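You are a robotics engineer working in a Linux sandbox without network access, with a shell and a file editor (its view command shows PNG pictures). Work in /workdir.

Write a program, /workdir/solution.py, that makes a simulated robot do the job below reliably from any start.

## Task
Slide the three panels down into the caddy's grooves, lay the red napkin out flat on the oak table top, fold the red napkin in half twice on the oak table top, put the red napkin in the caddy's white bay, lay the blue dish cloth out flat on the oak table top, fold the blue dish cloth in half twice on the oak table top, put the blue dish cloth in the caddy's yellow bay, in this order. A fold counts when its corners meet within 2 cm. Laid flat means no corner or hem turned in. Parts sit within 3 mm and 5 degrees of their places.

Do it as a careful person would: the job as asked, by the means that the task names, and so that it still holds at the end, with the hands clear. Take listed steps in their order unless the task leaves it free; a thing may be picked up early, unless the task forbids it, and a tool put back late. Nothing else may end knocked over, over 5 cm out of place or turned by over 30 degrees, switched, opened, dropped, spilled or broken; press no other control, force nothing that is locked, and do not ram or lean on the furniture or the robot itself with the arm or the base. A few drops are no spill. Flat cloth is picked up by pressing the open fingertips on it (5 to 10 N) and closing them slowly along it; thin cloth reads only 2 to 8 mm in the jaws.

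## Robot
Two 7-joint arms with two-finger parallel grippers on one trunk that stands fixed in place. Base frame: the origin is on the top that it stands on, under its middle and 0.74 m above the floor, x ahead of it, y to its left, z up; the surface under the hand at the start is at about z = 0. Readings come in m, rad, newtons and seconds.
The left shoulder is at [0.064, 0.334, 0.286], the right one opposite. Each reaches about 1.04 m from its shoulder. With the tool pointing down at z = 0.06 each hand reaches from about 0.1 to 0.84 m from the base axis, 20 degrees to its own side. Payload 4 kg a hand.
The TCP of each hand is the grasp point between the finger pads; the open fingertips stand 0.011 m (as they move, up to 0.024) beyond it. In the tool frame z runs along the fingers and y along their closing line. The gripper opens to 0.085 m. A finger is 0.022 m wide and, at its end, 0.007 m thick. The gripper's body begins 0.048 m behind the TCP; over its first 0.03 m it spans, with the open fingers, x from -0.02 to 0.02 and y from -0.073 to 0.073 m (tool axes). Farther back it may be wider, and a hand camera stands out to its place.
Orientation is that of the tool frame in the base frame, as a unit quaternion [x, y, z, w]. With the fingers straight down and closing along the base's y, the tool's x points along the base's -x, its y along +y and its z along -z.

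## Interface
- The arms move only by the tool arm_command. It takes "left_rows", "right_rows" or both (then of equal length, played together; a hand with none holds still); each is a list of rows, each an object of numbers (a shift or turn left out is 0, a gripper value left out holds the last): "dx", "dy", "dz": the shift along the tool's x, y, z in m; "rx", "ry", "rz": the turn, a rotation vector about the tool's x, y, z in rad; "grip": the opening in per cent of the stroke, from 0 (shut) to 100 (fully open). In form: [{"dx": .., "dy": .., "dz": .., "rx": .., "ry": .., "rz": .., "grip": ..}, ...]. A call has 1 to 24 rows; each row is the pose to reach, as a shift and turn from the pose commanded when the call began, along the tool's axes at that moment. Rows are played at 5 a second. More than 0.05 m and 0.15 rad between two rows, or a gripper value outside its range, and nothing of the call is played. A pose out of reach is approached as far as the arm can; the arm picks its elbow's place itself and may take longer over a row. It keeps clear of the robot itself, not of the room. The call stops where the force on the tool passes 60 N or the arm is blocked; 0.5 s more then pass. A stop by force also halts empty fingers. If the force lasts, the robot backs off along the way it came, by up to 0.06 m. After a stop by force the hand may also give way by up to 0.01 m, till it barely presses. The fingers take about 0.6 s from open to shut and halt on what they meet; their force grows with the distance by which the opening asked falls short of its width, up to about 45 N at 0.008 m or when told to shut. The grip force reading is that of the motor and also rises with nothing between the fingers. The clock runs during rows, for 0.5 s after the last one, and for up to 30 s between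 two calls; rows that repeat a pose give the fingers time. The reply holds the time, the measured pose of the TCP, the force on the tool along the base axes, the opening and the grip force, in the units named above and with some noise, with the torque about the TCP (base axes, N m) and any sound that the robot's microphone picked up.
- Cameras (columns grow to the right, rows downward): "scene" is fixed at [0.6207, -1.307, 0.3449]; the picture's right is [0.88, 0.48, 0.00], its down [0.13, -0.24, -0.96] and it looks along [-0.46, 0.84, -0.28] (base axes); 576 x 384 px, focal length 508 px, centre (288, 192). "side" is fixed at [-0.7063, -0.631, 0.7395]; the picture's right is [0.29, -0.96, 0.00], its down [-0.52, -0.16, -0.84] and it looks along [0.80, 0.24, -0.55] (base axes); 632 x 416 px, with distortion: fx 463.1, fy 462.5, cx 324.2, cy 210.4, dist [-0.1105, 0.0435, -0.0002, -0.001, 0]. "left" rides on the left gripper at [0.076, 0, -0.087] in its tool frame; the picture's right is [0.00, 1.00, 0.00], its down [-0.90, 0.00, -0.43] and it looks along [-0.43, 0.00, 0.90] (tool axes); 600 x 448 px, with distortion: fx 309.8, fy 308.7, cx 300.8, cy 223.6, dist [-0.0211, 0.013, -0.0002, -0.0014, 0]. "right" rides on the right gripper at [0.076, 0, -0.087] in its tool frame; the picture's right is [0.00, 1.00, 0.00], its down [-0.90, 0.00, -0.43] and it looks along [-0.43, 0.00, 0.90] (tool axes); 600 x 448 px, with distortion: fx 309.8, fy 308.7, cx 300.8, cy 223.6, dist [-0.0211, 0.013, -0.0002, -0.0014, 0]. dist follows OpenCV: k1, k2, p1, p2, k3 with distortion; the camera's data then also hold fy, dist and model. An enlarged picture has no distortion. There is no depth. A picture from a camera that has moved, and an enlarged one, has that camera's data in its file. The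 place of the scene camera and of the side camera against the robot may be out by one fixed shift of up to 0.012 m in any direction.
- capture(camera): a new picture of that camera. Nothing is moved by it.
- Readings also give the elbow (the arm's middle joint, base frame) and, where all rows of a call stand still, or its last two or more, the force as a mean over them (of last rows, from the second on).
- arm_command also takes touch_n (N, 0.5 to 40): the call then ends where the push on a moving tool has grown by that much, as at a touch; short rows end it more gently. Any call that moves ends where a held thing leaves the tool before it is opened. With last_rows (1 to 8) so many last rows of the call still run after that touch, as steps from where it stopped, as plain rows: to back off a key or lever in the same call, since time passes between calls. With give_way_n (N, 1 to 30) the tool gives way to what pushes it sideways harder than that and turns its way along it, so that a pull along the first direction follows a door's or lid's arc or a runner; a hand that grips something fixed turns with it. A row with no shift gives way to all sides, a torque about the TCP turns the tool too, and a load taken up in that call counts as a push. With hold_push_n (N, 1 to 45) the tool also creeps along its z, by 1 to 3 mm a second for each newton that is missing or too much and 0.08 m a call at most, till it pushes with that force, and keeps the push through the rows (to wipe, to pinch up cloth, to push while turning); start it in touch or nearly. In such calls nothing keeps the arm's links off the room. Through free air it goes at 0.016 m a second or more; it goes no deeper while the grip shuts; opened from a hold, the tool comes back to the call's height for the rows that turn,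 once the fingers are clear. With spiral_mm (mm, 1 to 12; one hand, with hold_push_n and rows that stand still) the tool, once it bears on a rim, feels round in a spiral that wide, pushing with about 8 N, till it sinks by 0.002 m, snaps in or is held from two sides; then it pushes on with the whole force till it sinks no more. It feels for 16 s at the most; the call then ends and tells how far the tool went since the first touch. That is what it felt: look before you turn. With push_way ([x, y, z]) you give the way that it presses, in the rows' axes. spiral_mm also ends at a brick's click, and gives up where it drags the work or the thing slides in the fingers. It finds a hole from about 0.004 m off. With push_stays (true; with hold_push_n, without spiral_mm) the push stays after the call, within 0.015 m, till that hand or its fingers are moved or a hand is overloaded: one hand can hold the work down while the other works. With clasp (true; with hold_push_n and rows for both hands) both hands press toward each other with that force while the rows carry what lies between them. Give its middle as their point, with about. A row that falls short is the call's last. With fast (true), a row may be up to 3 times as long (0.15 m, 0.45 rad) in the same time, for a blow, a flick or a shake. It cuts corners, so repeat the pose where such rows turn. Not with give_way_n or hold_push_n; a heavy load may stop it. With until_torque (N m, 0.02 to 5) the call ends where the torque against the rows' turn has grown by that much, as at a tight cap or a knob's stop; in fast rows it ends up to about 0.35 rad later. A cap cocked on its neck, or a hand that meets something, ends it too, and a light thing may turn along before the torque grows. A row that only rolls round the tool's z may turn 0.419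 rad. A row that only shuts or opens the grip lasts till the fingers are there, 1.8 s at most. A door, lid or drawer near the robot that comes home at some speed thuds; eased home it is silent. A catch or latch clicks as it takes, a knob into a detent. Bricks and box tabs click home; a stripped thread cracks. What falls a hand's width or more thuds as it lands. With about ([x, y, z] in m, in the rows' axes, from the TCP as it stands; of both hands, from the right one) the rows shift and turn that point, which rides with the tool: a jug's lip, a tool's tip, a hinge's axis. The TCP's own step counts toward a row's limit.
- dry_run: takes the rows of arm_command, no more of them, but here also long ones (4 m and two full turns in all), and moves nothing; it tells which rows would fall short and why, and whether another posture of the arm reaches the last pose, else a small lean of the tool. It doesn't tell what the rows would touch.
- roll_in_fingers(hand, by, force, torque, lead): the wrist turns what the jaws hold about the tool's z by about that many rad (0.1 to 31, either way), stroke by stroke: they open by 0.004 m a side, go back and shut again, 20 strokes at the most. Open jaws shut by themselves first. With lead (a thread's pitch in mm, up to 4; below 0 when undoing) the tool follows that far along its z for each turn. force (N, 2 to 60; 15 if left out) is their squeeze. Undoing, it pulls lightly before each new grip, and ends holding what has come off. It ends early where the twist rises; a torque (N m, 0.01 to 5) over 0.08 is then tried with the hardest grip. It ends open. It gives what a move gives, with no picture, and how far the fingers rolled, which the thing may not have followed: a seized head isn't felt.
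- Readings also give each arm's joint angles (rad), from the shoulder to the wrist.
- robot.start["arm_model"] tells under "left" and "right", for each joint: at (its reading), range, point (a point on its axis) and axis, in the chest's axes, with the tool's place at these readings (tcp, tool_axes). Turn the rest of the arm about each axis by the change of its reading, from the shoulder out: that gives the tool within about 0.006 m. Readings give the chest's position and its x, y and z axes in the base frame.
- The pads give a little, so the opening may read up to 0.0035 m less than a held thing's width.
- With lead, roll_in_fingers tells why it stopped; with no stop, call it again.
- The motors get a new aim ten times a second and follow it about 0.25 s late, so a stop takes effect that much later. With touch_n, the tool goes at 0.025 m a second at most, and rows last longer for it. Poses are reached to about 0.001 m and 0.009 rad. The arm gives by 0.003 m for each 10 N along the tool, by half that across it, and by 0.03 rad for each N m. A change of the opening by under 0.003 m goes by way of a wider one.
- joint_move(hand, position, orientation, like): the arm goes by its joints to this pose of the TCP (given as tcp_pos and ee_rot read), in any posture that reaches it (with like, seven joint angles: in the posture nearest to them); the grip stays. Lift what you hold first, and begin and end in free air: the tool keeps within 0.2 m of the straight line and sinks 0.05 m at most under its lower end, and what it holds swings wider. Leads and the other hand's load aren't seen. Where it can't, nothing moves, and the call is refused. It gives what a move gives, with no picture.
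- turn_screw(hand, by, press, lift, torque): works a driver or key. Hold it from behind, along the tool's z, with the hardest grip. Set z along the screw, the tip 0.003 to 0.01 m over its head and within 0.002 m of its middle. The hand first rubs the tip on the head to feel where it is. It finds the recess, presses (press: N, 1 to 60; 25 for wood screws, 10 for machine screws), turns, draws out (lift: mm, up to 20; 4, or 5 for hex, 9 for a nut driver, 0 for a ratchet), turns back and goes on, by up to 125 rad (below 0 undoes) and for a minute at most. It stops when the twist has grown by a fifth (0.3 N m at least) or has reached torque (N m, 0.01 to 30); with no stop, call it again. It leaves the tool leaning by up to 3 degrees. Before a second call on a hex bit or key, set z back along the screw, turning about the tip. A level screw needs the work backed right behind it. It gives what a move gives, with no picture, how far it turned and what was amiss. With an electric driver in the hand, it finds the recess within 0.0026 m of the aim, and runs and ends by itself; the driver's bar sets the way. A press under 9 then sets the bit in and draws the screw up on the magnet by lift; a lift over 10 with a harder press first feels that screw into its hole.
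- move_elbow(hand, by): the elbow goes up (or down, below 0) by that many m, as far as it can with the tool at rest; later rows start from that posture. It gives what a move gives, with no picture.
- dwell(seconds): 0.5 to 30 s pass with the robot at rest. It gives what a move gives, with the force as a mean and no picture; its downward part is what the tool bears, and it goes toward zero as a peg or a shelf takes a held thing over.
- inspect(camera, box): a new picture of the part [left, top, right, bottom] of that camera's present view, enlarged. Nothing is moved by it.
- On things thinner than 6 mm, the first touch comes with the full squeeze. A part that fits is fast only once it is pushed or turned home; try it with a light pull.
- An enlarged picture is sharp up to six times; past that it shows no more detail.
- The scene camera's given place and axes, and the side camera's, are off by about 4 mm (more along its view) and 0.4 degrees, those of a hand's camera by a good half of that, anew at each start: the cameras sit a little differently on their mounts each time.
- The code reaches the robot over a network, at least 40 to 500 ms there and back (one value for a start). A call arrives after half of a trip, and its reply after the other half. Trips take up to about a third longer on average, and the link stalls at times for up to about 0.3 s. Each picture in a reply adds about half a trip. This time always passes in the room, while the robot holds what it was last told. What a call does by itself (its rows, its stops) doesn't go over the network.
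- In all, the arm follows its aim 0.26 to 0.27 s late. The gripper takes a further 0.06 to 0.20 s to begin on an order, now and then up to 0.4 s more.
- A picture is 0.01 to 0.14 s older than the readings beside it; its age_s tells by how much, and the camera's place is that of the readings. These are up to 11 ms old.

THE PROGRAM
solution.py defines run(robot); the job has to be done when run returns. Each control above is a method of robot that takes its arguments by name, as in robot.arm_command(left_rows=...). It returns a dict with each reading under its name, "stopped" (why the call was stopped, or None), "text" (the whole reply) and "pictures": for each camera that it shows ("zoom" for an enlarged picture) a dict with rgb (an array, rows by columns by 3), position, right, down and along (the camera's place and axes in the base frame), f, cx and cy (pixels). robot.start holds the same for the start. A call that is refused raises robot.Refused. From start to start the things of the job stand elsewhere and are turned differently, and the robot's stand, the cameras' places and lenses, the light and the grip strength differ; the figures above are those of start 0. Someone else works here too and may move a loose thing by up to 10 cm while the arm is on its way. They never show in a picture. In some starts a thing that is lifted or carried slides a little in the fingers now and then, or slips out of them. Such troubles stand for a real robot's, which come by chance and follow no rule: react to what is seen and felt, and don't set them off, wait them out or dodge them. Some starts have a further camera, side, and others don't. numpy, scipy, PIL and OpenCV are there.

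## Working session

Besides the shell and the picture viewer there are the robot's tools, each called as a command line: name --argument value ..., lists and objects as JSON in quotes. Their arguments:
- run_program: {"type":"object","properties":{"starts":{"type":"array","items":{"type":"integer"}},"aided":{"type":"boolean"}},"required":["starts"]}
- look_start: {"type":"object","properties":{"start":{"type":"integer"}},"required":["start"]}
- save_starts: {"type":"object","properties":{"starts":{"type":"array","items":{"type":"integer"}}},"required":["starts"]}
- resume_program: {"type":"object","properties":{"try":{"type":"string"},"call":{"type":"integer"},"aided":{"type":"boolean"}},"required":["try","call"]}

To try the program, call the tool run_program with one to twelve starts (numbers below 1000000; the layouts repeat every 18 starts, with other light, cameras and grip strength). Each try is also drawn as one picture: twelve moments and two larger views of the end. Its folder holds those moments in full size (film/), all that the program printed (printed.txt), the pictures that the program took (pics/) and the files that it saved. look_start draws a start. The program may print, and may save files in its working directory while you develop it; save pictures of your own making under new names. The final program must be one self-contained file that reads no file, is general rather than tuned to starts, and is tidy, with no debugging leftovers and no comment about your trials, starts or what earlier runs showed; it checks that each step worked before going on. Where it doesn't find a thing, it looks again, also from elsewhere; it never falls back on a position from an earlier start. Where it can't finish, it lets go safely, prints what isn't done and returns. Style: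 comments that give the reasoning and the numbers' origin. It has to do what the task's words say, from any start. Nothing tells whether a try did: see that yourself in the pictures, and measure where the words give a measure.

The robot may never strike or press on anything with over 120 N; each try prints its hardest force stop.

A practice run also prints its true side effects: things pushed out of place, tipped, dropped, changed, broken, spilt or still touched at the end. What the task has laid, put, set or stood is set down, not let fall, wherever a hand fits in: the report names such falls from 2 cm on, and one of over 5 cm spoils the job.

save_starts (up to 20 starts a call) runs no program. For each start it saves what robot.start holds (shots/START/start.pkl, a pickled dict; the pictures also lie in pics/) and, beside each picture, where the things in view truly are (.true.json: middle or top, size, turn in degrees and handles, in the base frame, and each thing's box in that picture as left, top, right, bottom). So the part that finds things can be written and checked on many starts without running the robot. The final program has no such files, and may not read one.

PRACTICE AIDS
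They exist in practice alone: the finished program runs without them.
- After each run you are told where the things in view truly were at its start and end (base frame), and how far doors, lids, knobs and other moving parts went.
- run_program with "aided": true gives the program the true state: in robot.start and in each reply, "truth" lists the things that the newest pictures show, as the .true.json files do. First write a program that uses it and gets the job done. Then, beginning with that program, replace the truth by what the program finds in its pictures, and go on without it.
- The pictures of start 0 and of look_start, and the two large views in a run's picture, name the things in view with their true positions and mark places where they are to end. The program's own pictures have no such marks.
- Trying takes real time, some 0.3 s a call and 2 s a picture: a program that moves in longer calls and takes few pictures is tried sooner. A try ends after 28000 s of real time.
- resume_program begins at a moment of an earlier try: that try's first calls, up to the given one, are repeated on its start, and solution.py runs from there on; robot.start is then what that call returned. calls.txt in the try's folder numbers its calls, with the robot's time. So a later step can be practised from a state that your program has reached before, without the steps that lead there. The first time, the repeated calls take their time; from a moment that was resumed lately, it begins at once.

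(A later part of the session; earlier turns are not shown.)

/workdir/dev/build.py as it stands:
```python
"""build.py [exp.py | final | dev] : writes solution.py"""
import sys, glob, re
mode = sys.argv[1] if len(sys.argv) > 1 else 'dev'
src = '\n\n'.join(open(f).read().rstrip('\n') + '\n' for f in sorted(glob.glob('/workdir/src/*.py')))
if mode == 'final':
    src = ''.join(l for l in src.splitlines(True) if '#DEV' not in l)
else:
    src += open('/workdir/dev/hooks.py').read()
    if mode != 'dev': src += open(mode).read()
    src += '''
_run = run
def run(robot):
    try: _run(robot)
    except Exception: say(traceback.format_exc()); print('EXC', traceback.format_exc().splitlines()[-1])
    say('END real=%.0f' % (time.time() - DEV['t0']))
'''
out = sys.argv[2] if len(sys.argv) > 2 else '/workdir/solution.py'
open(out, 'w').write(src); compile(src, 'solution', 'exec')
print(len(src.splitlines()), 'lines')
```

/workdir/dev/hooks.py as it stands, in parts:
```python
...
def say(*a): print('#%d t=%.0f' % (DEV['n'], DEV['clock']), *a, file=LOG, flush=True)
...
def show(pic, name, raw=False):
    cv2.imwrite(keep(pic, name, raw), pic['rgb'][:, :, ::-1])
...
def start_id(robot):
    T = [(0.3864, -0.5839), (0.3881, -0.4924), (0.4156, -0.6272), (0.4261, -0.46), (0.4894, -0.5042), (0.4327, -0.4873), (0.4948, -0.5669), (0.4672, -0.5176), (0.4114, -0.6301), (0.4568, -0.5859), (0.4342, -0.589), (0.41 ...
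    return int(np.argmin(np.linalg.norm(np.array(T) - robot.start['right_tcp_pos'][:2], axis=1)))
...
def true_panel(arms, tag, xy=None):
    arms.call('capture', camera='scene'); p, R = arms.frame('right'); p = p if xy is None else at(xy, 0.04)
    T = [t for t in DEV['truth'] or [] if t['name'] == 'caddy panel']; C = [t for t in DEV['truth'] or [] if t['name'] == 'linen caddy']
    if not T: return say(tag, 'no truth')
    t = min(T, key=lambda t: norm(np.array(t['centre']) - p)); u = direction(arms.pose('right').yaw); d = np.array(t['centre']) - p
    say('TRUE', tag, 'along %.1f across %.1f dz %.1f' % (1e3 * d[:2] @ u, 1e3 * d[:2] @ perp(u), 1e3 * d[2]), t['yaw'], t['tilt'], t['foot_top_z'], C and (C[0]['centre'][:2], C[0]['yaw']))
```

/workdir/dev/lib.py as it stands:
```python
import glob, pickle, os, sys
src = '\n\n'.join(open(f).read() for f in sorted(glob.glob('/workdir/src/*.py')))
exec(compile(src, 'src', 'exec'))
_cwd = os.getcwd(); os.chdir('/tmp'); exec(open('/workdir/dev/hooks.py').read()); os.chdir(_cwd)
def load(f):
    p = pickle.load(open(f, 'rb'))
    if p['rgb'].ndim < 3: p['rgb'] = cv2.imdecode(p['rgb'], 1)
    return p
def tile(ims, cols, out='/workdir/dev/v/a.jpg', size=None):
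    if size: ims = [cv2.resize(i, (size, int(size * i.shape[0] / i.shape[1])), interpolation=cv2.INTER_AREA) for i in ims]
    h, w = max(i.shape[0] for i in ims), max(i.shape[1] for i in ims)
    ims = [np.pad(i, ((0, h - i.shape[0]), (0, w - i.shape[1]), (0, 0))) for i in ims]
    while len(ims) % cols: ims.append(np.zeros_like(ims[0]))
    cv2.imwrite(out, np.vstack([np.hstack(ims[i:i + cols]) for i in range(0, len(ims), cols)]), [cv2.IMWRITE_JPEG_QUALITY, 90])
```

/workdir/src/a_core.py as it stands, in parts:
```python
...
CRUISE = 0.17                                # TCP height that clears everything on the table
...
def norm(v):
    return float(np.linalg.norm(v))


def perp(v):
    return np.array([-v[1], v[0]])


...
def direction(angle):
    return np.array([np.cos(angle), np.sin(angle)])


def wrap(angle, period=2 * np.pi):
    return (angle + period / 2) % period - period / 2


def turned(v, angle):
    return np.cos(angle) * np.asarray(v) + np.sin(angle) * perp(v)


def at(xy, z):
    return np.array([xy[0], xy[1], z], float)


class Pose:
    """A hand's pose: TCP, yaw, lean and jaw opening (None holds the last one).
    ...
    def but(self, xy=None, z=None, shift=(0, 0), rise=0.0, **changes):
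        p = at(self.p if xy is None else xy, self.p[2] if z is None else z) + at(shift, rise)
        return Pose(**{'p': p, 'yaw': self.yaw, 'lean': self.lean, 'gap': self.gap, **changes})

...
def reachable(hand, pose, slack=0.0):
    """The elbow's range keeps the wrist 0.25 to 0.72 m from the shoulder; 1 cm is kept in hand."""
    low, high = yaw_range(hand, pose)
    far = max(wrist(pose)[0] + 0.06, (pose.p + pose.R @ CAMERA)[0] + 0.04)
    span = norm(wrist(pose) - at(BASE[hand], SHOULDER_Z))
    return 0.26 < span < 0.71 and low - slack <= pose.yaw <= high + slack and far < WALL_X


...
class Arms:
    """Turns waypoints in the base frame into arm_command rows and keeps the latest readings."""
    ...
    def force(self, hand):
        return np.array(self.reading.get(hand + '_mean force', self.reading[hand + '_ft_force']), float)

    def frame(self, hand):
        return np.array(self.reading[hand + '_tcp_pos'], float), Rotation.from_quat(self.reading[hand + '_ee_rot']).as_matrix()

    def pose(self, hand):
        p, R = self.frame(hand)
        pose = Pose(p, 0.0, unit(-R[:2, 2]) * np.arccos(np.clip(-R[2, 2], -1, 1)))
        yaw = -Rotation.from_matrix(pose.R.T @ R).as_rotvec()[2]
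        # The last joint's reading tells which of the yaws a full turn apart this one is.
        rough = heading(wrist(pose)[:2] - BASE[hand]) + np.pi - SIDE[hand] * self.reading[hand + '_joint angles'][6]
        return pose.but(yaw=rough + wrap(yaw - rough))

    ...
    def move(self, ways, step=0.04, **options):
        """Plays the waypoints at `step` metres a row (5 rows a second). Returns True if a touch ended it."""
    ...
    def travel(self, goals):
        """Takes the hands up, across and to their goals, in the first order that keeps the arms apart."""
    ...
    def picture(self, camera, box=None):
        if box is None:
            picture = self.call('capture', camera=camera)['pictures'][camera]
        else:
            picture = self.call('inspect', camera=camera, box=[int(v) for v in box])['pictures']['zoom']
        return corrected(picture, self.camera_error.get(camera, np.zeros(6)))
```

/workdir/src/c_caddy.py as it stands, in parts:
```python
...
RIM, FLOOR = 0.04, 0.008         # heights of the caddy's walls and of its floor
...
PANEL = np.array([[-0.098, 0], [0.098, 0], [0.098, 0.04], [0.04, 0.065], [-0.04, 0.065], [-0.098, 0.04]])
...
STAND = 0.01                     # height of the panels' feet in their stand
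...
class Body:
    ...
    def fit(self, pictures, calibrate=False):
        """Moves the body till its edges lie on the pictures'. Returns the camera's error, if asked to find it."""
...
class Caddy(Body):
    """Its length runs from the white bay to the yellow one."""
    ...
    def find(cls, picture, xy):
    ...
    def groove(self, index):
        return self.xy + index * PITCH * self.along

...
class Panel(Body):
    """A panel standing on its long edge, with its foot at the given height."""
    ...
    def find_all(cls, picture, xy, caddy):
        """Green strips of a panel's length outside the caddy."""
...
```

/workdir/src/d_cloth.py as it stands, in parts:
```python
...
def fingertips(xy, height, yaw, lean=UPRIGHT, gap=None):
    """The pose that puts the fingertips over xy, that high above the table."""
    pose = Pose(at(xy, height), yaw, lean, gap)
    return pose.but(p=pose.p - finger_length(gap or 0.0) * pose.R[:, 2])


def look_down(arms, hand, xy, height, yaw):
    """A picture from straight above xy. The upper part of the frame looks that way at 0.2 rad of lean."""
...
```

View /workdir/runs/014_start18/film.png

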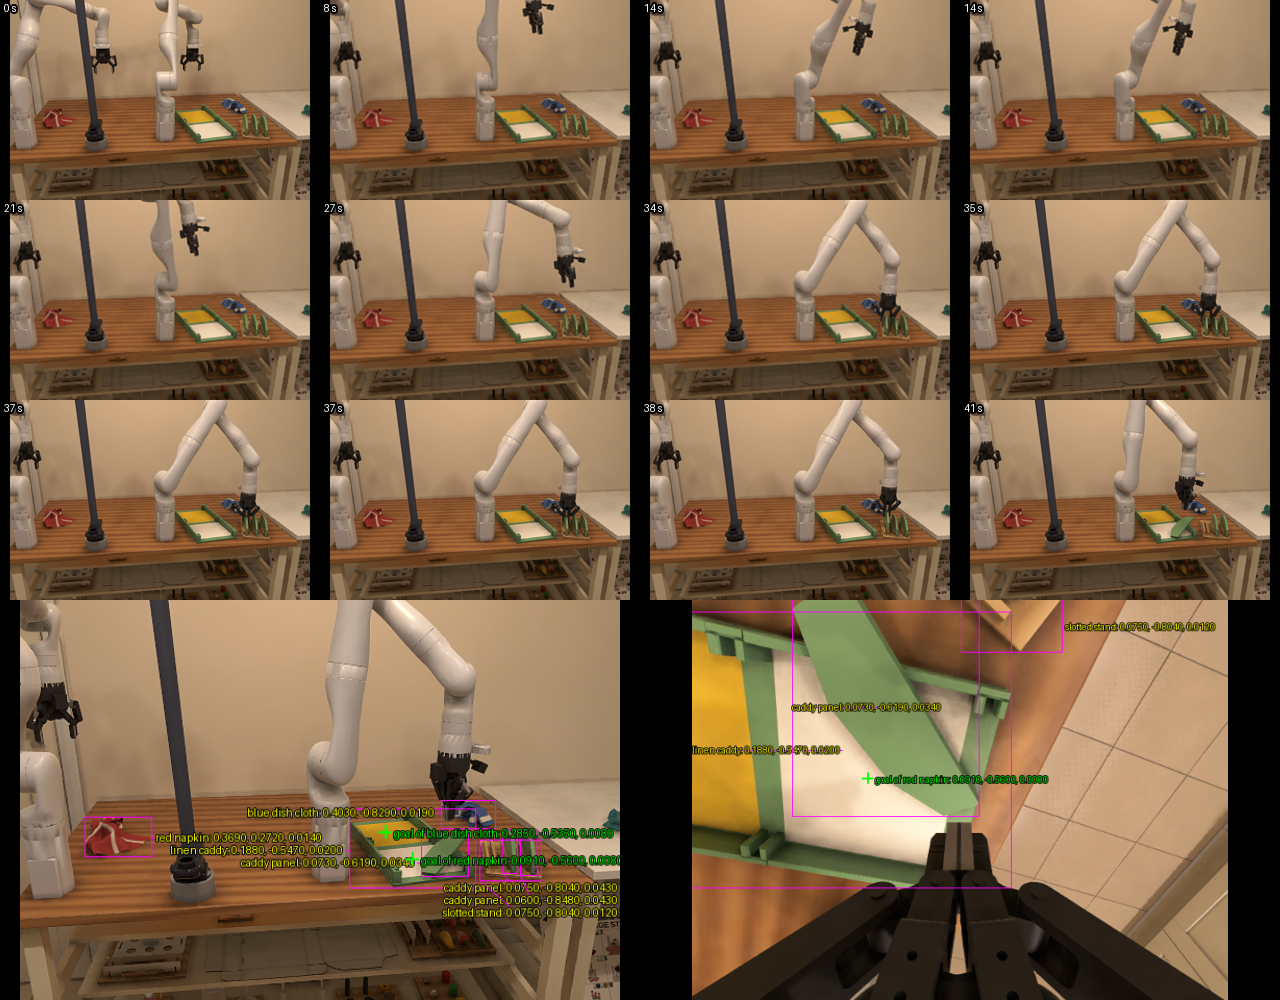

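```bash
cd /workdir && for s in 18 19 20 21 22 23 24 25 26 33 34 35; do echo -n "$s: "; python3 - $s <<'E'
import re,sys
L=open('runs/014_start%s/log.txt'%sys.argv[1]).read().splitlines()
o=''
for l in L:
    m=re.search(r'TRUE (\w+) along (\S+) across (\S+) dz (\S+) (\S+) (\d+)',l)
    if m:
        if m[1]=='gripped': o+=' | g %s %s'%(m[2],m[4])
        if m[1]=='lifted': o+=' l %s'%m[4]
        if m[1]=='hover': o+=' h %s %s t%s'%(m[2],m[4],m[6])
        if m[1]=='pressed': o+=' end t%s'%m[6]
    m=re.search(r'in \w+ foot (\S+) T\[(\S+),',l)
    if m: o+=' foot %s Tx %s'%(m[1],m[2])
print(o)
E
done; grep -h "right_grip" -r runs/014_start19/printed.txt | head -3; cat runs/014_start18/printed.txt; ls runs/014_start19
```

```text
18:  | g 1.6 -19.8 l -20.9
19:  | g -0.4 -20.2 l -20.3 h -0.4 -24.4 t0 foot 0.0256 Tx -0.12 end t9 | g -0.6 -20.8 l -21.0 h -0.8 -26.1 t0 foot 0.0396 Tx 0.01 end t9 | g -1.7 -20.0 l -20.1 h -1.5 -20.1 t0 foot 0.0218 Tx -0.12 end t9
20:  | g 1.0 -20.4 l -20.4 h 0.8 -20.1 t0 foot 0.0284 Tx 0.01 end t9 | g 1.4 -19.7 l -20.6 h 1.7 -20.1 t1 foot 0.0322 Tx 0.01 end t9 | g 0.6 -20.9 l -46.9
21:  | g -0.3 -19.0 l -19.7 h 0.0 -19.7 t0 foot 0.0211 Tx 0.02 end t9 | g -0.7 -20.0 l -20.5 h -0.9 -29.2 t0 foot 0.0298 Tx -0.06 end t9 | g -0.1 -20.6 l -21.1 h -0.2 -20.7 t0 foot 0.0236 Tx -0.16 end t9
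22:  | g -0.4 -20.2 l -21.1 h -0.5 -23.7 t0 foot 0.0105 Tx -0.06 end t0 | g -2.1 -20.1 l -20.4 h -1.7 -20.4 t0 foot 0.0212 Tx -0.02 end t9 | g -2.2 -20.1 l -20.5 h -2.2 -20.2 t0 foot 0.0218 Tx -0.05 end t9
23:  | g -0.2 -19.9 l -20.4 h -1.2 -20.3 t0 foot 0.0078 Tx -0.03 end t0 | g -1.5 -20.7 l -21.3 h -0.9 -21.5 t0 foot 0.0087 Tx -0.02 end t0 | g -1.9 -20.1 l -21.2 h -1.3 -23.8 t0 foot 0.0108 Tx 0.03 end t0
24:  | g 0.6 -20.3 l -20.5 h -0.2 -21.2 t0 foot 0.0230 Tx 0.04 end t9 | g -0.0 -20.2 l -21.0 h -0.4 -21.0 t1 foot 0.0230 Tx 0.07 end t9 | g -0.5 -20.9 l -21.7 h -0.4 -28.1 t0 foot 0.0296 Tx 0.04 end t9
25:  | g -0.8 -20.9 l -20.6 h -1.4 -25.5 t0 foot 0.0448 Tx 0.28 end t9 | g -1.3 -20.5 l -21.2 h -1.7 -27.1 t1 foot 0.0290 Tx 0.02 end t9 | g -0.7 -19.2 l -19.6 h -0.2 -19.7 t0 foot 0.0230 Tx -0.07 end t9
26:  | g 1.1 -20.5 l -21.3 h 0.6 -24.7 t0 foot 0.0266 Tx -0.12 end t9 | g 1.2 -20.2 l -21.6 h 1.1 -20.6 t0 foot 0.0398 Tx -0.02 end t0 | g 2.5 -20.3 l -20.6 h 1.8 -24.6 t0 foot 0.0426 Tx 0.01 end t9
33:  | g 1.3 -20.5 l -21.0 h 1.2 -20.9 t1 foot 0.0085 Tx 0.06 end t0 | g 0.7 -20.7 l -20.5 h 0.5 -20.9 t0 foot 0.0082 Tx -0.1 end t0 | g -0.5 -20.2 l -20.3 h -0.1 -20.9 t0 foot 0.0224 Tx 0.03 end t9
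34:  | g -1.9 -20.3 l -21.4 h -0.9 -20.5 t1 foot 0.0217 Tx 0.07 end t9 | g -1.9 -20.4 l -21.3 h -1.1 -21.4 t0 foot 0.0223 Tx 0.0 end t9 | g -0.2 -20.7 l -21.7 h -0.3 -21.6 t0 foot 0.0220 Tx 0.0 end t9
35:  | g 1.8 -19.6 l -20.6 h 2.1 -20.4 t1 foot 0.0225 Tx 0.08 end t9 | g 0.3 -20.7 l -20.3 h 0.8 -21.4 t0 foot 0.0387 Tx 0.0 end t8 | g -0.1 -20.2 l -20.7 h 0.0 -21.1 t0 foot 0.0082 Tx 0.0 end t0
EXC <run_path>.Trouble: stopped in row 11 (right hand): the held thing left the tool; the commanded pose is now the measured one
calls.txt
film
film.png
log.txt
p001_stand.pkl
p002_above.pkl
p003_hover.pkl
p005_caddy.pkl
p006_stand.pkl
p007_above.pkl
p008_hover.pkl
p010_caddy.pkl
p011_stand.pkl
p012_above.pkl
p013_hover.pkl
p015_done.pkl
p016_done.pkl
p017_done.pkl
pics
printed.txt
solution.py
x001_stand.jpg
x002_above.jpg
x003_hover.jpg
x004_zhover.jpg
x005_caddy.jpg
x006_stand.jpg
x007_above.jpg
x008_hover.jpg
x009_zhover.jpg
x010_caddy.jpg
x011_stand.jpg
x012_above.jpg
x013_hover.jpg
x014_zhover.jpg
x015_done.jpg
x016_done.jpg
x017_done.jpg
```

```bash
cd /workdir && python3 - <<'E'
exec(open('dev/lib.py').read())
fs=sorted(glob.glob('runs/014_start19/x*above.jpg'))[:1]+sorted(glob.glob('runs/014_start19/x*_hover.jpg'))[:2]+sorted(glob.glob('runs/014_start19/x*zhover.jpg'))[:1]+sorted(glob.glob('runs/014_start23/x*_hover.jpg'))[:1]+sorted(glob.glob('runs/014_start19/x*done.jpg'))[:1]
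tile([cv2.imread(f) for f in fs],3,size=500)
E
```

```text
(no output)
```

View /workdir/dev/v/a.jpg

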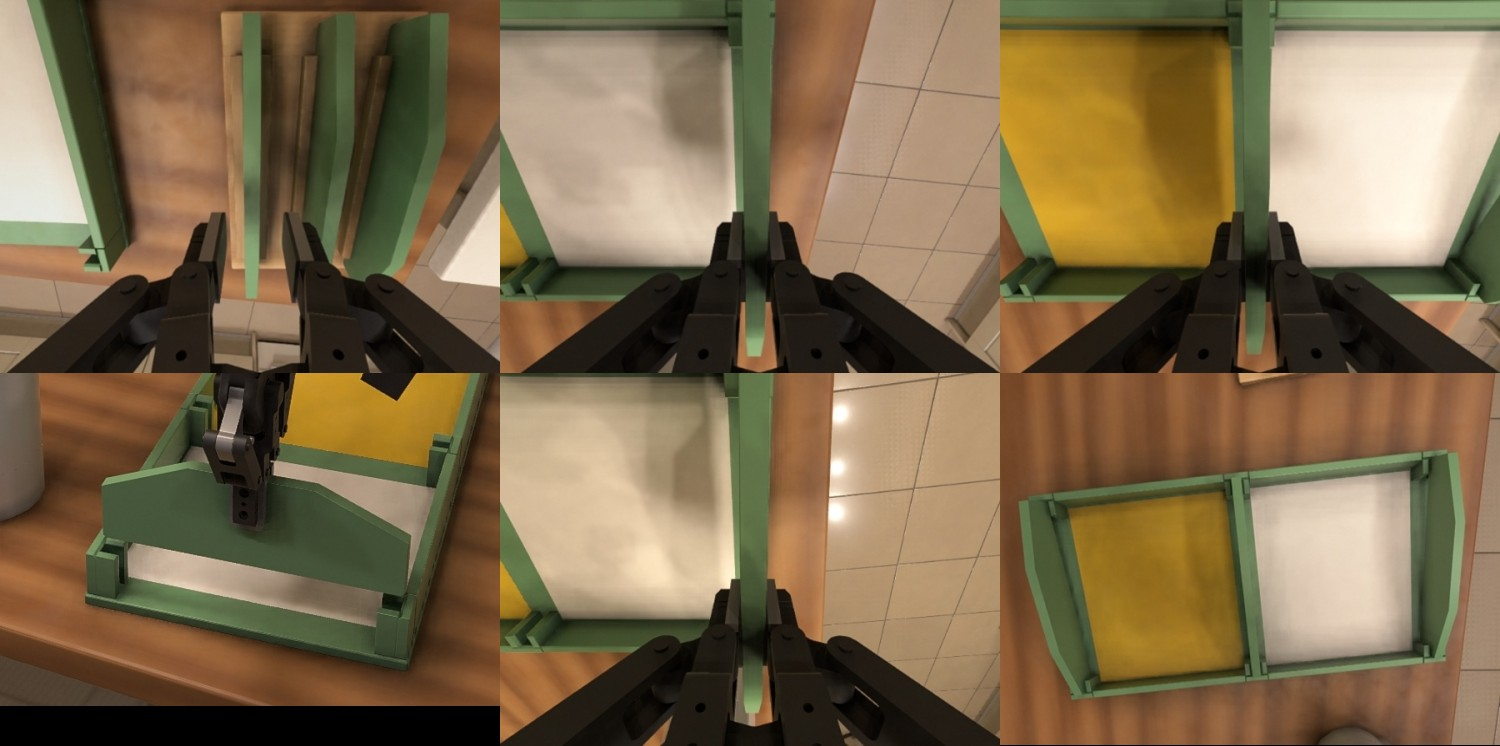

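```bash
cd /workdir
cat > dev/exp12.py <<'E'

def err(a, goal, tag):
    p = a.pose('right'); u = -direction(goal.yaw); d = p.p - goal.p
    say('ERR', tag, 'u %.2f v %.2f z %.2f yaw %.2f lean %s' % (1e3 * d[:2] @ u, 1e3 * d[:2] @ perp(u), 1e3 * d[2], 98 * (p.yaw - goal.yaw), np.round(53 * (p.lean - goal.lean), 2)),
        'F', np.round(a.force('right'), 1).tolist(), 'T %.2f %.2f' % (np.array(a.reading['right_ft_torque'][:2]) @ perp(u), a.reading['right_ft_torque'][2]))

def run(robot):
    a = Arms(robot); h = 'right'; H = PANEL[:, 1].max(); k = start_id(robot)
    pics = [look_down(a, h, np.array([0.17, -0.66]), 0.6, np.pi / 2)]
    caddy = Caddy.find(pics[0], (0.17, -0.66)); rough = Panel.find_all(pics[0], (0.1, -0.75), caddy)
    pics += [look_down(a, h, caddy.xy, 0.5, yaw) for yaw in (1.45 * np.pi, 0.5 * np.pi)]
    a.camera_error[h] = caddy.fit(pics, True)
    stand = np.mean([p.xy for p in rough], 0)
    for index in (-1, 0, 1):
      try:
        if index > -1: pic = look_down(a, h, caddy.xy, 0.5, np.pi / 2); show(pic, 'caddy', True); old = np.r_[caddy.xy, caddy.yaw]; caddy.fit([pic]); say('caddy moved', np.round(1e3 * (np.r_[caddy.xy, caddy.yaw] - old), 1), caddy.match)
        pic = look_down(a, h, stand, 0.36, np.pi / 2)
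        panel = min(Panel.find_all(pic, stand, caddy), key=lambda p: norm(p.xy - caddy.xy)); panel.fit([pic])
        goal = caddy.groove(index); yaw1 = np.pi / 2 + wrap(caddy.yaw, np.pi); yaw0 = np.pi + wrap(panel.yaw, np.pi)
        lean = next(l for l in np.arange(0, 0.5, 0.05) if all(reachable(h, Pose(at(goal, z), yaw1, -l * direction(yaw1))) for z in (0.06, CRUISE)))
        P = lambda xy, foot, yaw, gap=None: Pose(at(xy, foot + H - 0.012), yaw, -lean * direction(yaw), gap)
        a.travel({h: P(panel.xy, STAND + 0.05, yaw0, 0.028)})
        a.move({h: P(panel.xy, STAND, yaw0)}, step=0.01, touch_n=4); err(a, P(panel.xy, STAND, yaw0), 'down')
        a.move({h: [P(panel.xy, STAND, yaw0, g) for g in (0.02, 0.012, 0, 0)]}); err(a, P(panel.xy, STAND, yaw0), 'gripped')
        u = -direction(yaw1); v = perp(u); tilt = 0.04; D = H - 0.012
        def C(du, z, tilt, dv=0, swing=0):
            w = turned(u, swing); corner = goal + (0.098 + du) * u + dv * v
            return Pose(at(corner - (0.098 - D * tilt) * w, z + D + 0.098 * tilt), yaw1 + swing, (lean + tilt) * w)
        hover = C(-0.005, RIM + 0.012, tilt)
        a.travel({h: hover}); err(a, hover, 'hover')
        for i in range(3 if index == 0 else 1): a.move({h: [hover] * 2}); err(a, hover, 'hover')
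        true_panel(a, 'hover'); show(a.picture(h), 'hover', True)
        down = lambda: (a.frame(h)[1].T @ [0, 0, -1.0]).tolist()
        t = a.move({h: C(-0.005, RIM - 0.016, tilt)}, step=0.002, touch_n=2); err(a, C(-0.005, RIM, tilt), 'touch %s' % t)
        z = lambda: a.pose(h).p[2] - D - 0.098 * tilt
        N = (2, 3)[k % 2]
        a.move({h: [a.pose(h)] * 4}, hold_push_n=N, push_way=down()); err(a, C(-0.005, RIM, tilt), 'held'); true_panel(a, 'held')
        if np.array(a.reading['right_ft_torque'][:2]) @ v < 0:
            z0 = z(); a.move({h: [C(-0.005, z0, tilt, 0.001 * s) for s in (0.5, 1, 1.5, 2, 2, 1.3, 0.7, 0, -0.5, -1, -1.5, -2, -2, -1, 0, 0, 0)]}, hold_push_n=N, push_way=down()); err(a, C(-0.005, RIM, tilt), 'sweepA'); true_panel(a, 'A')
        z0 = z1 = z(); a.move({h: [C(0.001 * s, z0, tilt) for s in (-3.5, -2, -1, 0, 1, 2, 2.5, 2.5, 2, 2, 2, 2)]}, hold_push_n=N, push_way=down()); err(a, C(0, RIM, tilt), 'slideB'); true_panel(a, 'B')
        if z1 - z() < 0.005:
            z0 = z(); a.move({h: [C(0.002, z0, tilt, 0, 0.005 * s) for s in (0.5, 1, 1.5, 2, 2.5, 3, 2, 1, 0, -0.5, -1, -1.5, -2, -2.5, -3, -2, -1, 0, 0)]}, hold_push_n=N, push_way=down()); err(a, C(0, RIM, tilt), 'swingC'); true_panel(a, 'C')
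        if z1 - z() > 0.004:
            t = a.move({h: [C(0.0015, z(), 0), C(0.0015, FLOOR - 0.006, 0)]}, step=0.004, touch_n=10); err(a, C(0, FLOOR, 0), 'seat %s' % t); true_panel(a, 'seat')
        else: say('NOT IN')
        p = a.pose(h); a.move({h: [p.but(gap=0.02), p.but(gap=0.028), p.but(gap=0.028), p.but(rise=0.05), p.but(rise=0.05, gap=0), p.but(rise=0.05), p.but(rise=0.05)]}, step=0.025)
        top = fingertips(goal, FLOOR + H - 0.006, yaw1, p.lean)
        t = a.move({h: top}, step=0.005, touch_n=10); say('pressed %s over %.4f' % (t, a.pose(h).p[2] - top.p[2] - 0.006)); true_panel(a, 'pressed', goal)
      except Trouble as t:
        say('TROUBLE', t); c = a.pose(h).p[:2]
        for xy, yaw in ((c, 0.5), (c + [0.15, 0], 0.5), (c + [0, -0.12], 1.2)):
            try: show(look_down(a, h, np.array([xy[0], min(xy[1], -0.55)]), 0.5, yaw * np.pi), 'fallen', True)
            except Trouble as t: say('TROUBLE', t)
        return
    show(look_down(a, h, caddy.xy, 0.5, np.pi / 2), 'done', True)
E
python3 dev/build.py dev/exp12.py; R=runs/012_start0; python3 dev/mock.py 0 $R/p001* $R/p005* $R/p002* $R/p003* $R/p002* $R/p003* $R/p002* $R/p003* | cut -c1-200 | tail -14
```

```text
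926 lines
#66 t=111 ERR hover u 0.00 v 0.00 z 0.00 yaw -0.00 lean [-0.  0.] F [0.1, -0.4, 0.5] T 0.02 0.04
#67 t=111 hover no truth
#69 t=115 ERR touch False u 0.00 v 0.00 z -16.00 yaw 0.00 lean [-0.  0.] F [0.1, -0.4, 0.5] T 0.02 0.04
#70 t=116 ERR held u 0.00 v 0.00 z -16.00 yaw 0.00 lean [-0.  0.] F [0.1, -0.4, 0.5] T 0.02 0.04
#71 t=116 held no truth
#72 t=120 ERR slideB u 2.00 v 0.00 z -16.00 yaw 0.00 lean [-0.  0.] F [0.1, -0.4, 0.5] T 0.02 0.04
#73 t=120 B no truth
#74 t=124 ERR swingC u 2.00 v 0.00 z -16.00 yaw -0.00 lean [-0.  0.] F [0.1, -0.4, 0.5] T 0.02 0.04
#75 t=124 C no truth
#75 t=124 NOT IN
#77 t=129 pressed False over -0.0060
#78 t=129 pressed no truth
#81 t=133 END real=4
```

run_program --starts '[36,37,38,39,40,41,42,43,44,45]' --aided true

```text
start 36: the program ran to its end; ended at 161 s after 89 calls; force stops 0; side effects: none; picture: runs/015_start36/film.png
truly, at the start (base frame, m): linen caddy middle [0.188, -0.547, 0.02], turned -83.0 degrees; caddy panel middle [0.091, -0.759, 0.043], turned -19.0 degrees; caddy panel middle [0.076, -0.802, 0.043], turned -19.0 degrees; caddy panel middle [0.062, -0.846, 0.043], turned -19.0 degrees; red napkin middle [0.369, 0.272, 0.014]; oak table top top [0.33, -0.28, 0.0], turned 90.0 degrees; caddy's white bay top [0.092, -0.56, 0.008], turned -83.0 degrees; blue dish cloth middle [0.403, -0.829, 0.019]; caddy's yellow bay top [0.285, -0.535, 0.008], turned -83.0 degrees
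truly, at the end (base frame, m): linen caddy middle [0.184, -0.555, 0.02], turned -83.0 degrees; caddy panel middle [-0.01, -0.579, 0.041], turned -83.0 degrees; caddy panel middle [0.184, -0.555, 0.041], turned -83.0 degrees; caddy panel middle [0.377, -0.531, 0.041], turned -83.0 degrees; red napkin middle [0.369, 0.272, 0.014]; oak table top top [0.33, -0.28, 0.0], turned 90.0 degrees; caddy's white bay top [0.087, -0.567, 0.008], turned -83.0 degrees; blue dish cloth middle [0.403, -0.829, 0.019]; caddy's yellow bay top [0.28, -0.543, 0.008], turned -83.0 degrees

start 37: the program ran to its end; ended at 176 s after 85 calls; force stops 0; side effects: none; picture: runs/015_start37/film.png
truly, at the start (base frame, m): linen caddy middle [0.19, -0.547, 0.02], turned -84.0 degrees; caddy panel middle [0.091, -0.776, 0.043], turned 9.0 degrees; caddy panel middle [0.098, -0.821, 0.043], turned 9.0 degrees; caddy panel middle [0.105, -0.867, 0.043], turned 9.0 degrees; red napkin middle [0.362, 0.302, 0.015]; oak table top top [0.33, -0.28, 0.0], turned 90.0 degrees; caddy's white bay top [0.093, -0.557, 0.008], turned -84.0 degrees; blue dish cloth middle [0.375, -0.843, 0.019]; caddy's yellow bay top [0.287, -0.537, 0.008], turned -84.0 degrees
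truly, at the end (base frame, m): linen caddy middle [0.191, -0.554, 0.02], turned -84.0 degrees; caddy panel middle [-0.003, -0.575, 0.041], turned -84.0 degrees; caddy panel middle [0.191, -0.553, 0.041], turned -84.0 degrees; caddy panel middle [0.384, -0.532, 0.041], turned -84.0 degrees; red napkin middle [0.362, 0.302, 0.015]; oak table top top [0.33, -0.28, 0.0], turned 90.0 degrees; caddy's white bay top [0.094, -0.564, 0.008], turned -84.0 degrees; blue dish cloth middle [0.375, -0.843, 0.019]; caddy's yellow bay top [0.287, -0.543, 0.008], turned -84.0 degrees

start 38: the program ran to its end; ended at 147 s after 85 calls; force stops 0; side effects: none; picture: runs/015_start38/film.png
truly, at the start (base frame, m): linen caddy middle [0.202, -0.557, 0.02], turned -81.0 degrees; caddy panel middle [0.105, -0.768, 0.043], turned -2.0 degrees; caddy panel middle [0.103, -0.814, 0.043], turned -2.0 degrees; caddy panel middle [0.102, -0.86, 0.043], turned -2.0 degrees; red napkin middle [0.389, 0.311, 0.014]; oak table top top [0.33, -0.28, 0.0], turned 90.0 degrees; caddy's white bay top [0.106, -0.572, 0.008], turned -81.0 degrees; blue dish cloth middle [0.336, -0.821, 0.017]; caddy's yellow bay top [0.299, -0.543, 0.008], turned -81.0 degrees
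truly, at the end (base frame, m): linen caddy middle [0.202, -0.558, 0.02], turned -81.0 degrees; caddy panel middle [0.009, -0.587, 0.041], turned -81.0 degrees; caddy panel middle [0.202, -0.557, 0.041], turned -81.0 degrees; caddy panel middle [0.394, -0.527, 0.041], turned -81.0 degrees; red napkin middle [0.389, 0.311, 0.014]; oak table top top [0.33, -0.28, 0.0], turned 90.0 degrees; caddy's white bay top [0.105, -0.572, 0.008], turned -81.0 degrees; blue dish cloth middle [0.336, -0.821, 0.017]; caddy's yellow bay top [0.298, -0.543, 0.008], turned -81.0 degrees

start 39: the program ran to its end; ended at 168 s after 89 calls; force stops 0; side effects: none; picture: runs/015_start39/film.png
truly, at the start (base frame, m): linen caddy middle [0.165, -0.546, 0.02], turned -90.0 degrees; caddy panel middle [0.071, -0.73, 0.043], turned 18.0 degrees; caddy panel middle [0.085, -0.774, 0.043], turned 18.0 degrees; caddy panel middle [0.099, -0.818, 0.043], turned 18.0 degrees; red napkin middle [0.329, 0.259, 0.014]; oak table top top [0.33, -0.23, 0.0], turned 90.0 degrees; caddy's white bay top [0.068, -0.547, 0.008], turned -90.0 degrees; blue dish cloth middle [0.364, -0.823, 0.017]; caddy's yellow bay top [0.263, -0.546, 0.008], turned -90.0 degrees
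truly, at the end (base frame, m): linen caddy middle [0.161, -0.556, 0.02], turned -90.0 degrees; caddy panel middle [-0.034, -0.555, 0.041], turned -90.0 degrees; caddy panel middle [0.161, -0.556, 0.041], turned -90.0 degrees; caddy panel middle [0.356, -0.557, 0.041], turned -90.0 degrees; red napkin middle [0.329, 0.259, 0.014]; oak table top top [0.33, -0.23, 0.0], turned 90.0 degrees; caddy's white bay top [0.064, -0.556, 0.008], turned -90.0 degrees; blue dish cloth middle [0.364, -0.823, 0.017]; caddy's yellow bay top [0.259, -0.557, 0.008], turned -90.0 degrees

start 40: the program ran to its end; ended at 162 s after 87 calls; force stops 0; side effects: none; picture: runs/015_start40/film.png
truly, at the start (base frame, m): linen caddy middle [0.175, -0.535, 0.02], turned -83.0 degrees; caddy panel middle [0.088, -0.745, 0.043], turned -21.0 degrees; caddy panel middle [0.071, -0.788, 0.043], turned -21.0 degrees; caddy panel middle [0.055, -0.831, 0.043], turned -21.0 degrees; red napkin middle [0.37, 0.283, 0.018]; oak table top top [0.33, -0.28, 0.0], turned 90.0 degrees; caddy's white bay top [0.079, -0.548, 0.008], turned -83.0 degrees; blue dish cloth middle [0.343, -0.813, 0.019]; caddy's yellow bay top [0.272, -0.523, 0.008], turned -83.0 degrees
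truly, at the end (base frame, m): linen caddy middle [0.18, -0.54, 0.02], turned -83.0 degrees; caddy panel middle [-0.014, -0.562, 0.041], turned -83.0 degrees; caddy panel middle [0.18, -0.539, 0.041], turned -83.0 degrees; caddy panel middle [0.374, -0.517, 0.041], turned -83.0 degrees; red napkin middle [0.37, 0.283, 0.018]; oak table top top [0.33, -0.28, 0.0], turned 90.0 degrees; caddy's white bay top [0.083, -0.551, 0.008], turned -83.0 degrees; blue dish cloth middle [0.343, -0.813, 0.019]; caddy's yellow bay top [0.277, -0.528, 0.008], turned -83.0 degrees

start 41: the program ran to its end; ended at 149 s after 87 calls; force stops 0; side effects: none; picture: runs/015_start41/film.png
truly, at the start (base frame, m): linen caddy middle [0.186, -0.562, 0.02], turned -96.0 degrees; caddy panel middle [0.078, -0.748, 0.043], turned 7.0 degrees; caddy panel middle [0.084, -0.794, 0.043], turned 7.0 degrees; caddy panel middle [0.089, -0.84, 0.043], turned 7.0 degrees; red napkin middle [0.417, 0.29, 0.013]; oak table top top [0.33, -0.28, 0.0], turned 90.0 degrees; caddy's white bay top [0.09, -0.551, 0.008], turned -96.0 degrees; blue dish cloth middle [0.31, -0.805, 0.022]; caddy's yellow bay top [0.283, -0.573, 0.008], turned -96.0 degrees
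truly, at the end (base frame, m): linen caddy middle [0.191, -0.557, 0.02], turned -96.0 degrees; caddy panel middle [-0.003, -0.538, 0.041], turned -96.0 degrees; caddy panel middle [0.191, -0.559, 0.055], turned -96.0 degrees; caddy panel middle [0.385, -0.578, 0.055], turned -96.0 degrees; red napkin middle [0.417, 0.29, 0.013]; oak table top top [0.33, -0.28, 0.0], turned 90.0 degrees; caddy's white bay top [0.094, -0.548, 0.008], turned -96.0 degrees; blue dish cloth middle [0.31, -0.805, 0.022]; caddy's yellow bay top [0.288, -0.567, 0.008], turned -96.0 degrees

start 42: the program ran to its end; ended at 165 s after 85 calls; force stops 0; side effects: none; picture: runs/015_start42/film.png
truly, at the start (base frame, m): linen caddy middle [0.198, -0.524, 0.02], turned -83.0 degrees; caddy panel middle [0.097, -0.75, 0.043], turned -6.0 degrees; caddy panel middle [0.092, -0.795, 0.043], turned -6.0 degrees; caddy panel middle [0.087, -0.841, 0.043], turned -6.0 degrees; red napkin middle [0.336, 0.238, 0.016]; oak table top top [0.33, -0.28, 0.0], turned 90.0 degrees; caddy's white bay top [0.102, -0.536, 0.008], turned -83.0 degrees; blue dish cloth middle [0.331, -0.828, 0.02]; caddy's yellow bay top [0.295, -0.512, 0.008], turned -83.0 degrees
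truly, at the end (base frame, m): linen caddy middle [0.2, -0.525, 0.02], turned -83.0 degrees; caddy panel middle [0.007, -0.549, 0.041], turned -83.0 degrees; caddy panel middle [0.2, -0.524, 0.041], turned -83.0 degrees; caddy panel middle [0.394, -0.5, 0.041], turned -83.0 degrees; red napkin middle [0.336, 0.238, 0.016]; oak table top top [0.33, -0.28, 0.0], turned 90.0 degrees; caddy's white bay top [0.103, -0.537, 0.008], turned -83.0 degrees; blue dish cloth middle [0.331, -0.828, 0.02]; caddy's yellow bay top [0.297, -0.512, 0.008], turned -83.0 degrees

start 43: the program ran to its end; ended at 156 s after 85 calls; force stops 0; side effects: none; picture: runs/015_start43/film.png
truly, at the start (base frame, m): linen caddy middle [0.2, -0.545, 0.02], turned -90.0 degrees; caddy panel middle [0.069, -0.743, 0.043], turned 7.0 degrees; caddy panel middle [0.075, -0.789, 0.043], turned 7.0 degrees; caddy panel middle [0.081, -0.834, 0.043], turned 7.0 degrees; red napkin middle [0.372, 0.271, 0.013]; oak table top top [0.33, -0.28, 0.0], turned 90.0 degrees; caddy's white bay top [0.102, -0.544, 0.008], turned -90.0 degrees; blue dish cloth middle [0.347, -0.848, 0.022]; caddy's yellow bay top [0.297, -0.545, 0.008], turned -90.0 degrees
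truly, at the end (base frame, m): linen caddy middle [0.2, -0.554, 0.02], turned -90.0 degrees; caddy panel middle [0.005, -0.554, 0.041], turned -90.0 degrees; caddy panel middle [0.2, -0.554, 0.041], turned -90.0 degrees; caddy panel middle [0.395, -0.555, 0.041], turned -90.0 degrees; red napkin middle [0.372, 0.271, 0.013]; oak table top top [0.33, -0.28, 0.0], turned 90.0 degrees; caddy's white bay top [0.102, -0.554, 0.008], turned -90.0 degrees; blue dish cloth middle [0.347, -0.848, 0.022]; caddy's yellow bay top [0.297, -0.555, 0.008], turned -90.0 degrees

start 44: the program ran to its end; ended at 169 s after 85 calls; force stops 0; side effects: none; picture: runs/015_start44/film.png
truly, at the start (base frame, m): linen caddy middle [0.185, -0.554, 0.02], turned -88.0 degrees; caddy panel middle [0.076, -0.759, 0.043], turned 9.0 degrees; caddy panel middle [0.083, -0.804, 0.043], turned 9.0 degrees; caddy panel middle [0.091, -0.85, 0.043], turned 9.0 degrees; red napkin middle [0.336, 0.287, 0.014]; oak table top top [0.33, -0.28, 0.0], turned 90.0 degrees; caddy's white bay top [0.088, -0.558, 0.008], turned -88.0 degrees; blue dish cloth middle [0.361, -0.831, 0.015]; caddy's yellow bay top [0.283, -0.55, 0.008], turned -88.0 degrees
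truly, at the end (base frame, m): linen caddy middle [0.187, -0.558, 0.02], turned -87.0 degrees; caddy panel middle [-0.008, -0.567, 0.041], turned -87.0 degrees; caddy panel middle [0.187, -0.558, 0.041], turned -87.0 degrees; caddy panel middle [0.382, -0.549, 0.041], turned -87.0 degrees; red napkin middle [0.336, 0.287, 0.014]; oak table top top [0.33, -0.28, 0.0], turned 90.0 degrees; caddy's white bay top [0.09, -0.563, 0.008], turned -87.0 degrees; blue dish cloth middle [0.361, -0.831, 0.015]; caddy's yellow bay top [0.285, -0.554, 0.008], turned -87.0 degrees

start 45: the program ran to its end; ended at 181 s after 89 calls; force stops 0; side effects: none; picture: runs/015_start45/film.png
truly, at the start (base frame, m): linen caddy middle [0.173, -0.564, 0.02], turned -86.0 degrees; caddy panel middle [0.054, -0.779, 0.043], turned 1.0 degrees; caddy panel middle [0.055, -0.825, 0.043], turned 1.0 degrees; caddy panel middle [0.056, -0.871, 0.043], turned 1.0 degrees; red napkin middle [0.415, 0.24, 0.015]; oak table top top [0.33, -0.28, 0.0], turned 90.0 degrees; caddy's white bay top [0.076, -0.571, 0.008], turned -86.0 degrees; blue dish cloth middle [0.315, -0.845, 0.018]; caddy's yellow bay top [0.271, -0.558, 0.008], turned -86.0 degrees
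truly, at the end (base frame, m): linen caddy middle [0.179, -0.565, 0.02], turned -86.0 degrees; caddy panel middle [-0.016, -0.579, 0.041], turned -86.0 degrees; caddy panel middle [0.179, -0.565, 0.041], turned -86.0 degrees; caddy panel middle [0.373, -0.551, 0.041], turned -86.0 degrees; red napkin middle [0.415, 0.24, 0.015]; oak table top top [0.33, -0.28, 0.0], turned 90.0 degrees; caddy's white bay top [0.082, -0.572, 0.008], turned -86.0 degrees; blue dish cloth middle [0.315, -0.845, 0.018]; caddy's yellow bay top [0.276, -0.558, 0.008], turned -86.0 degrees
```

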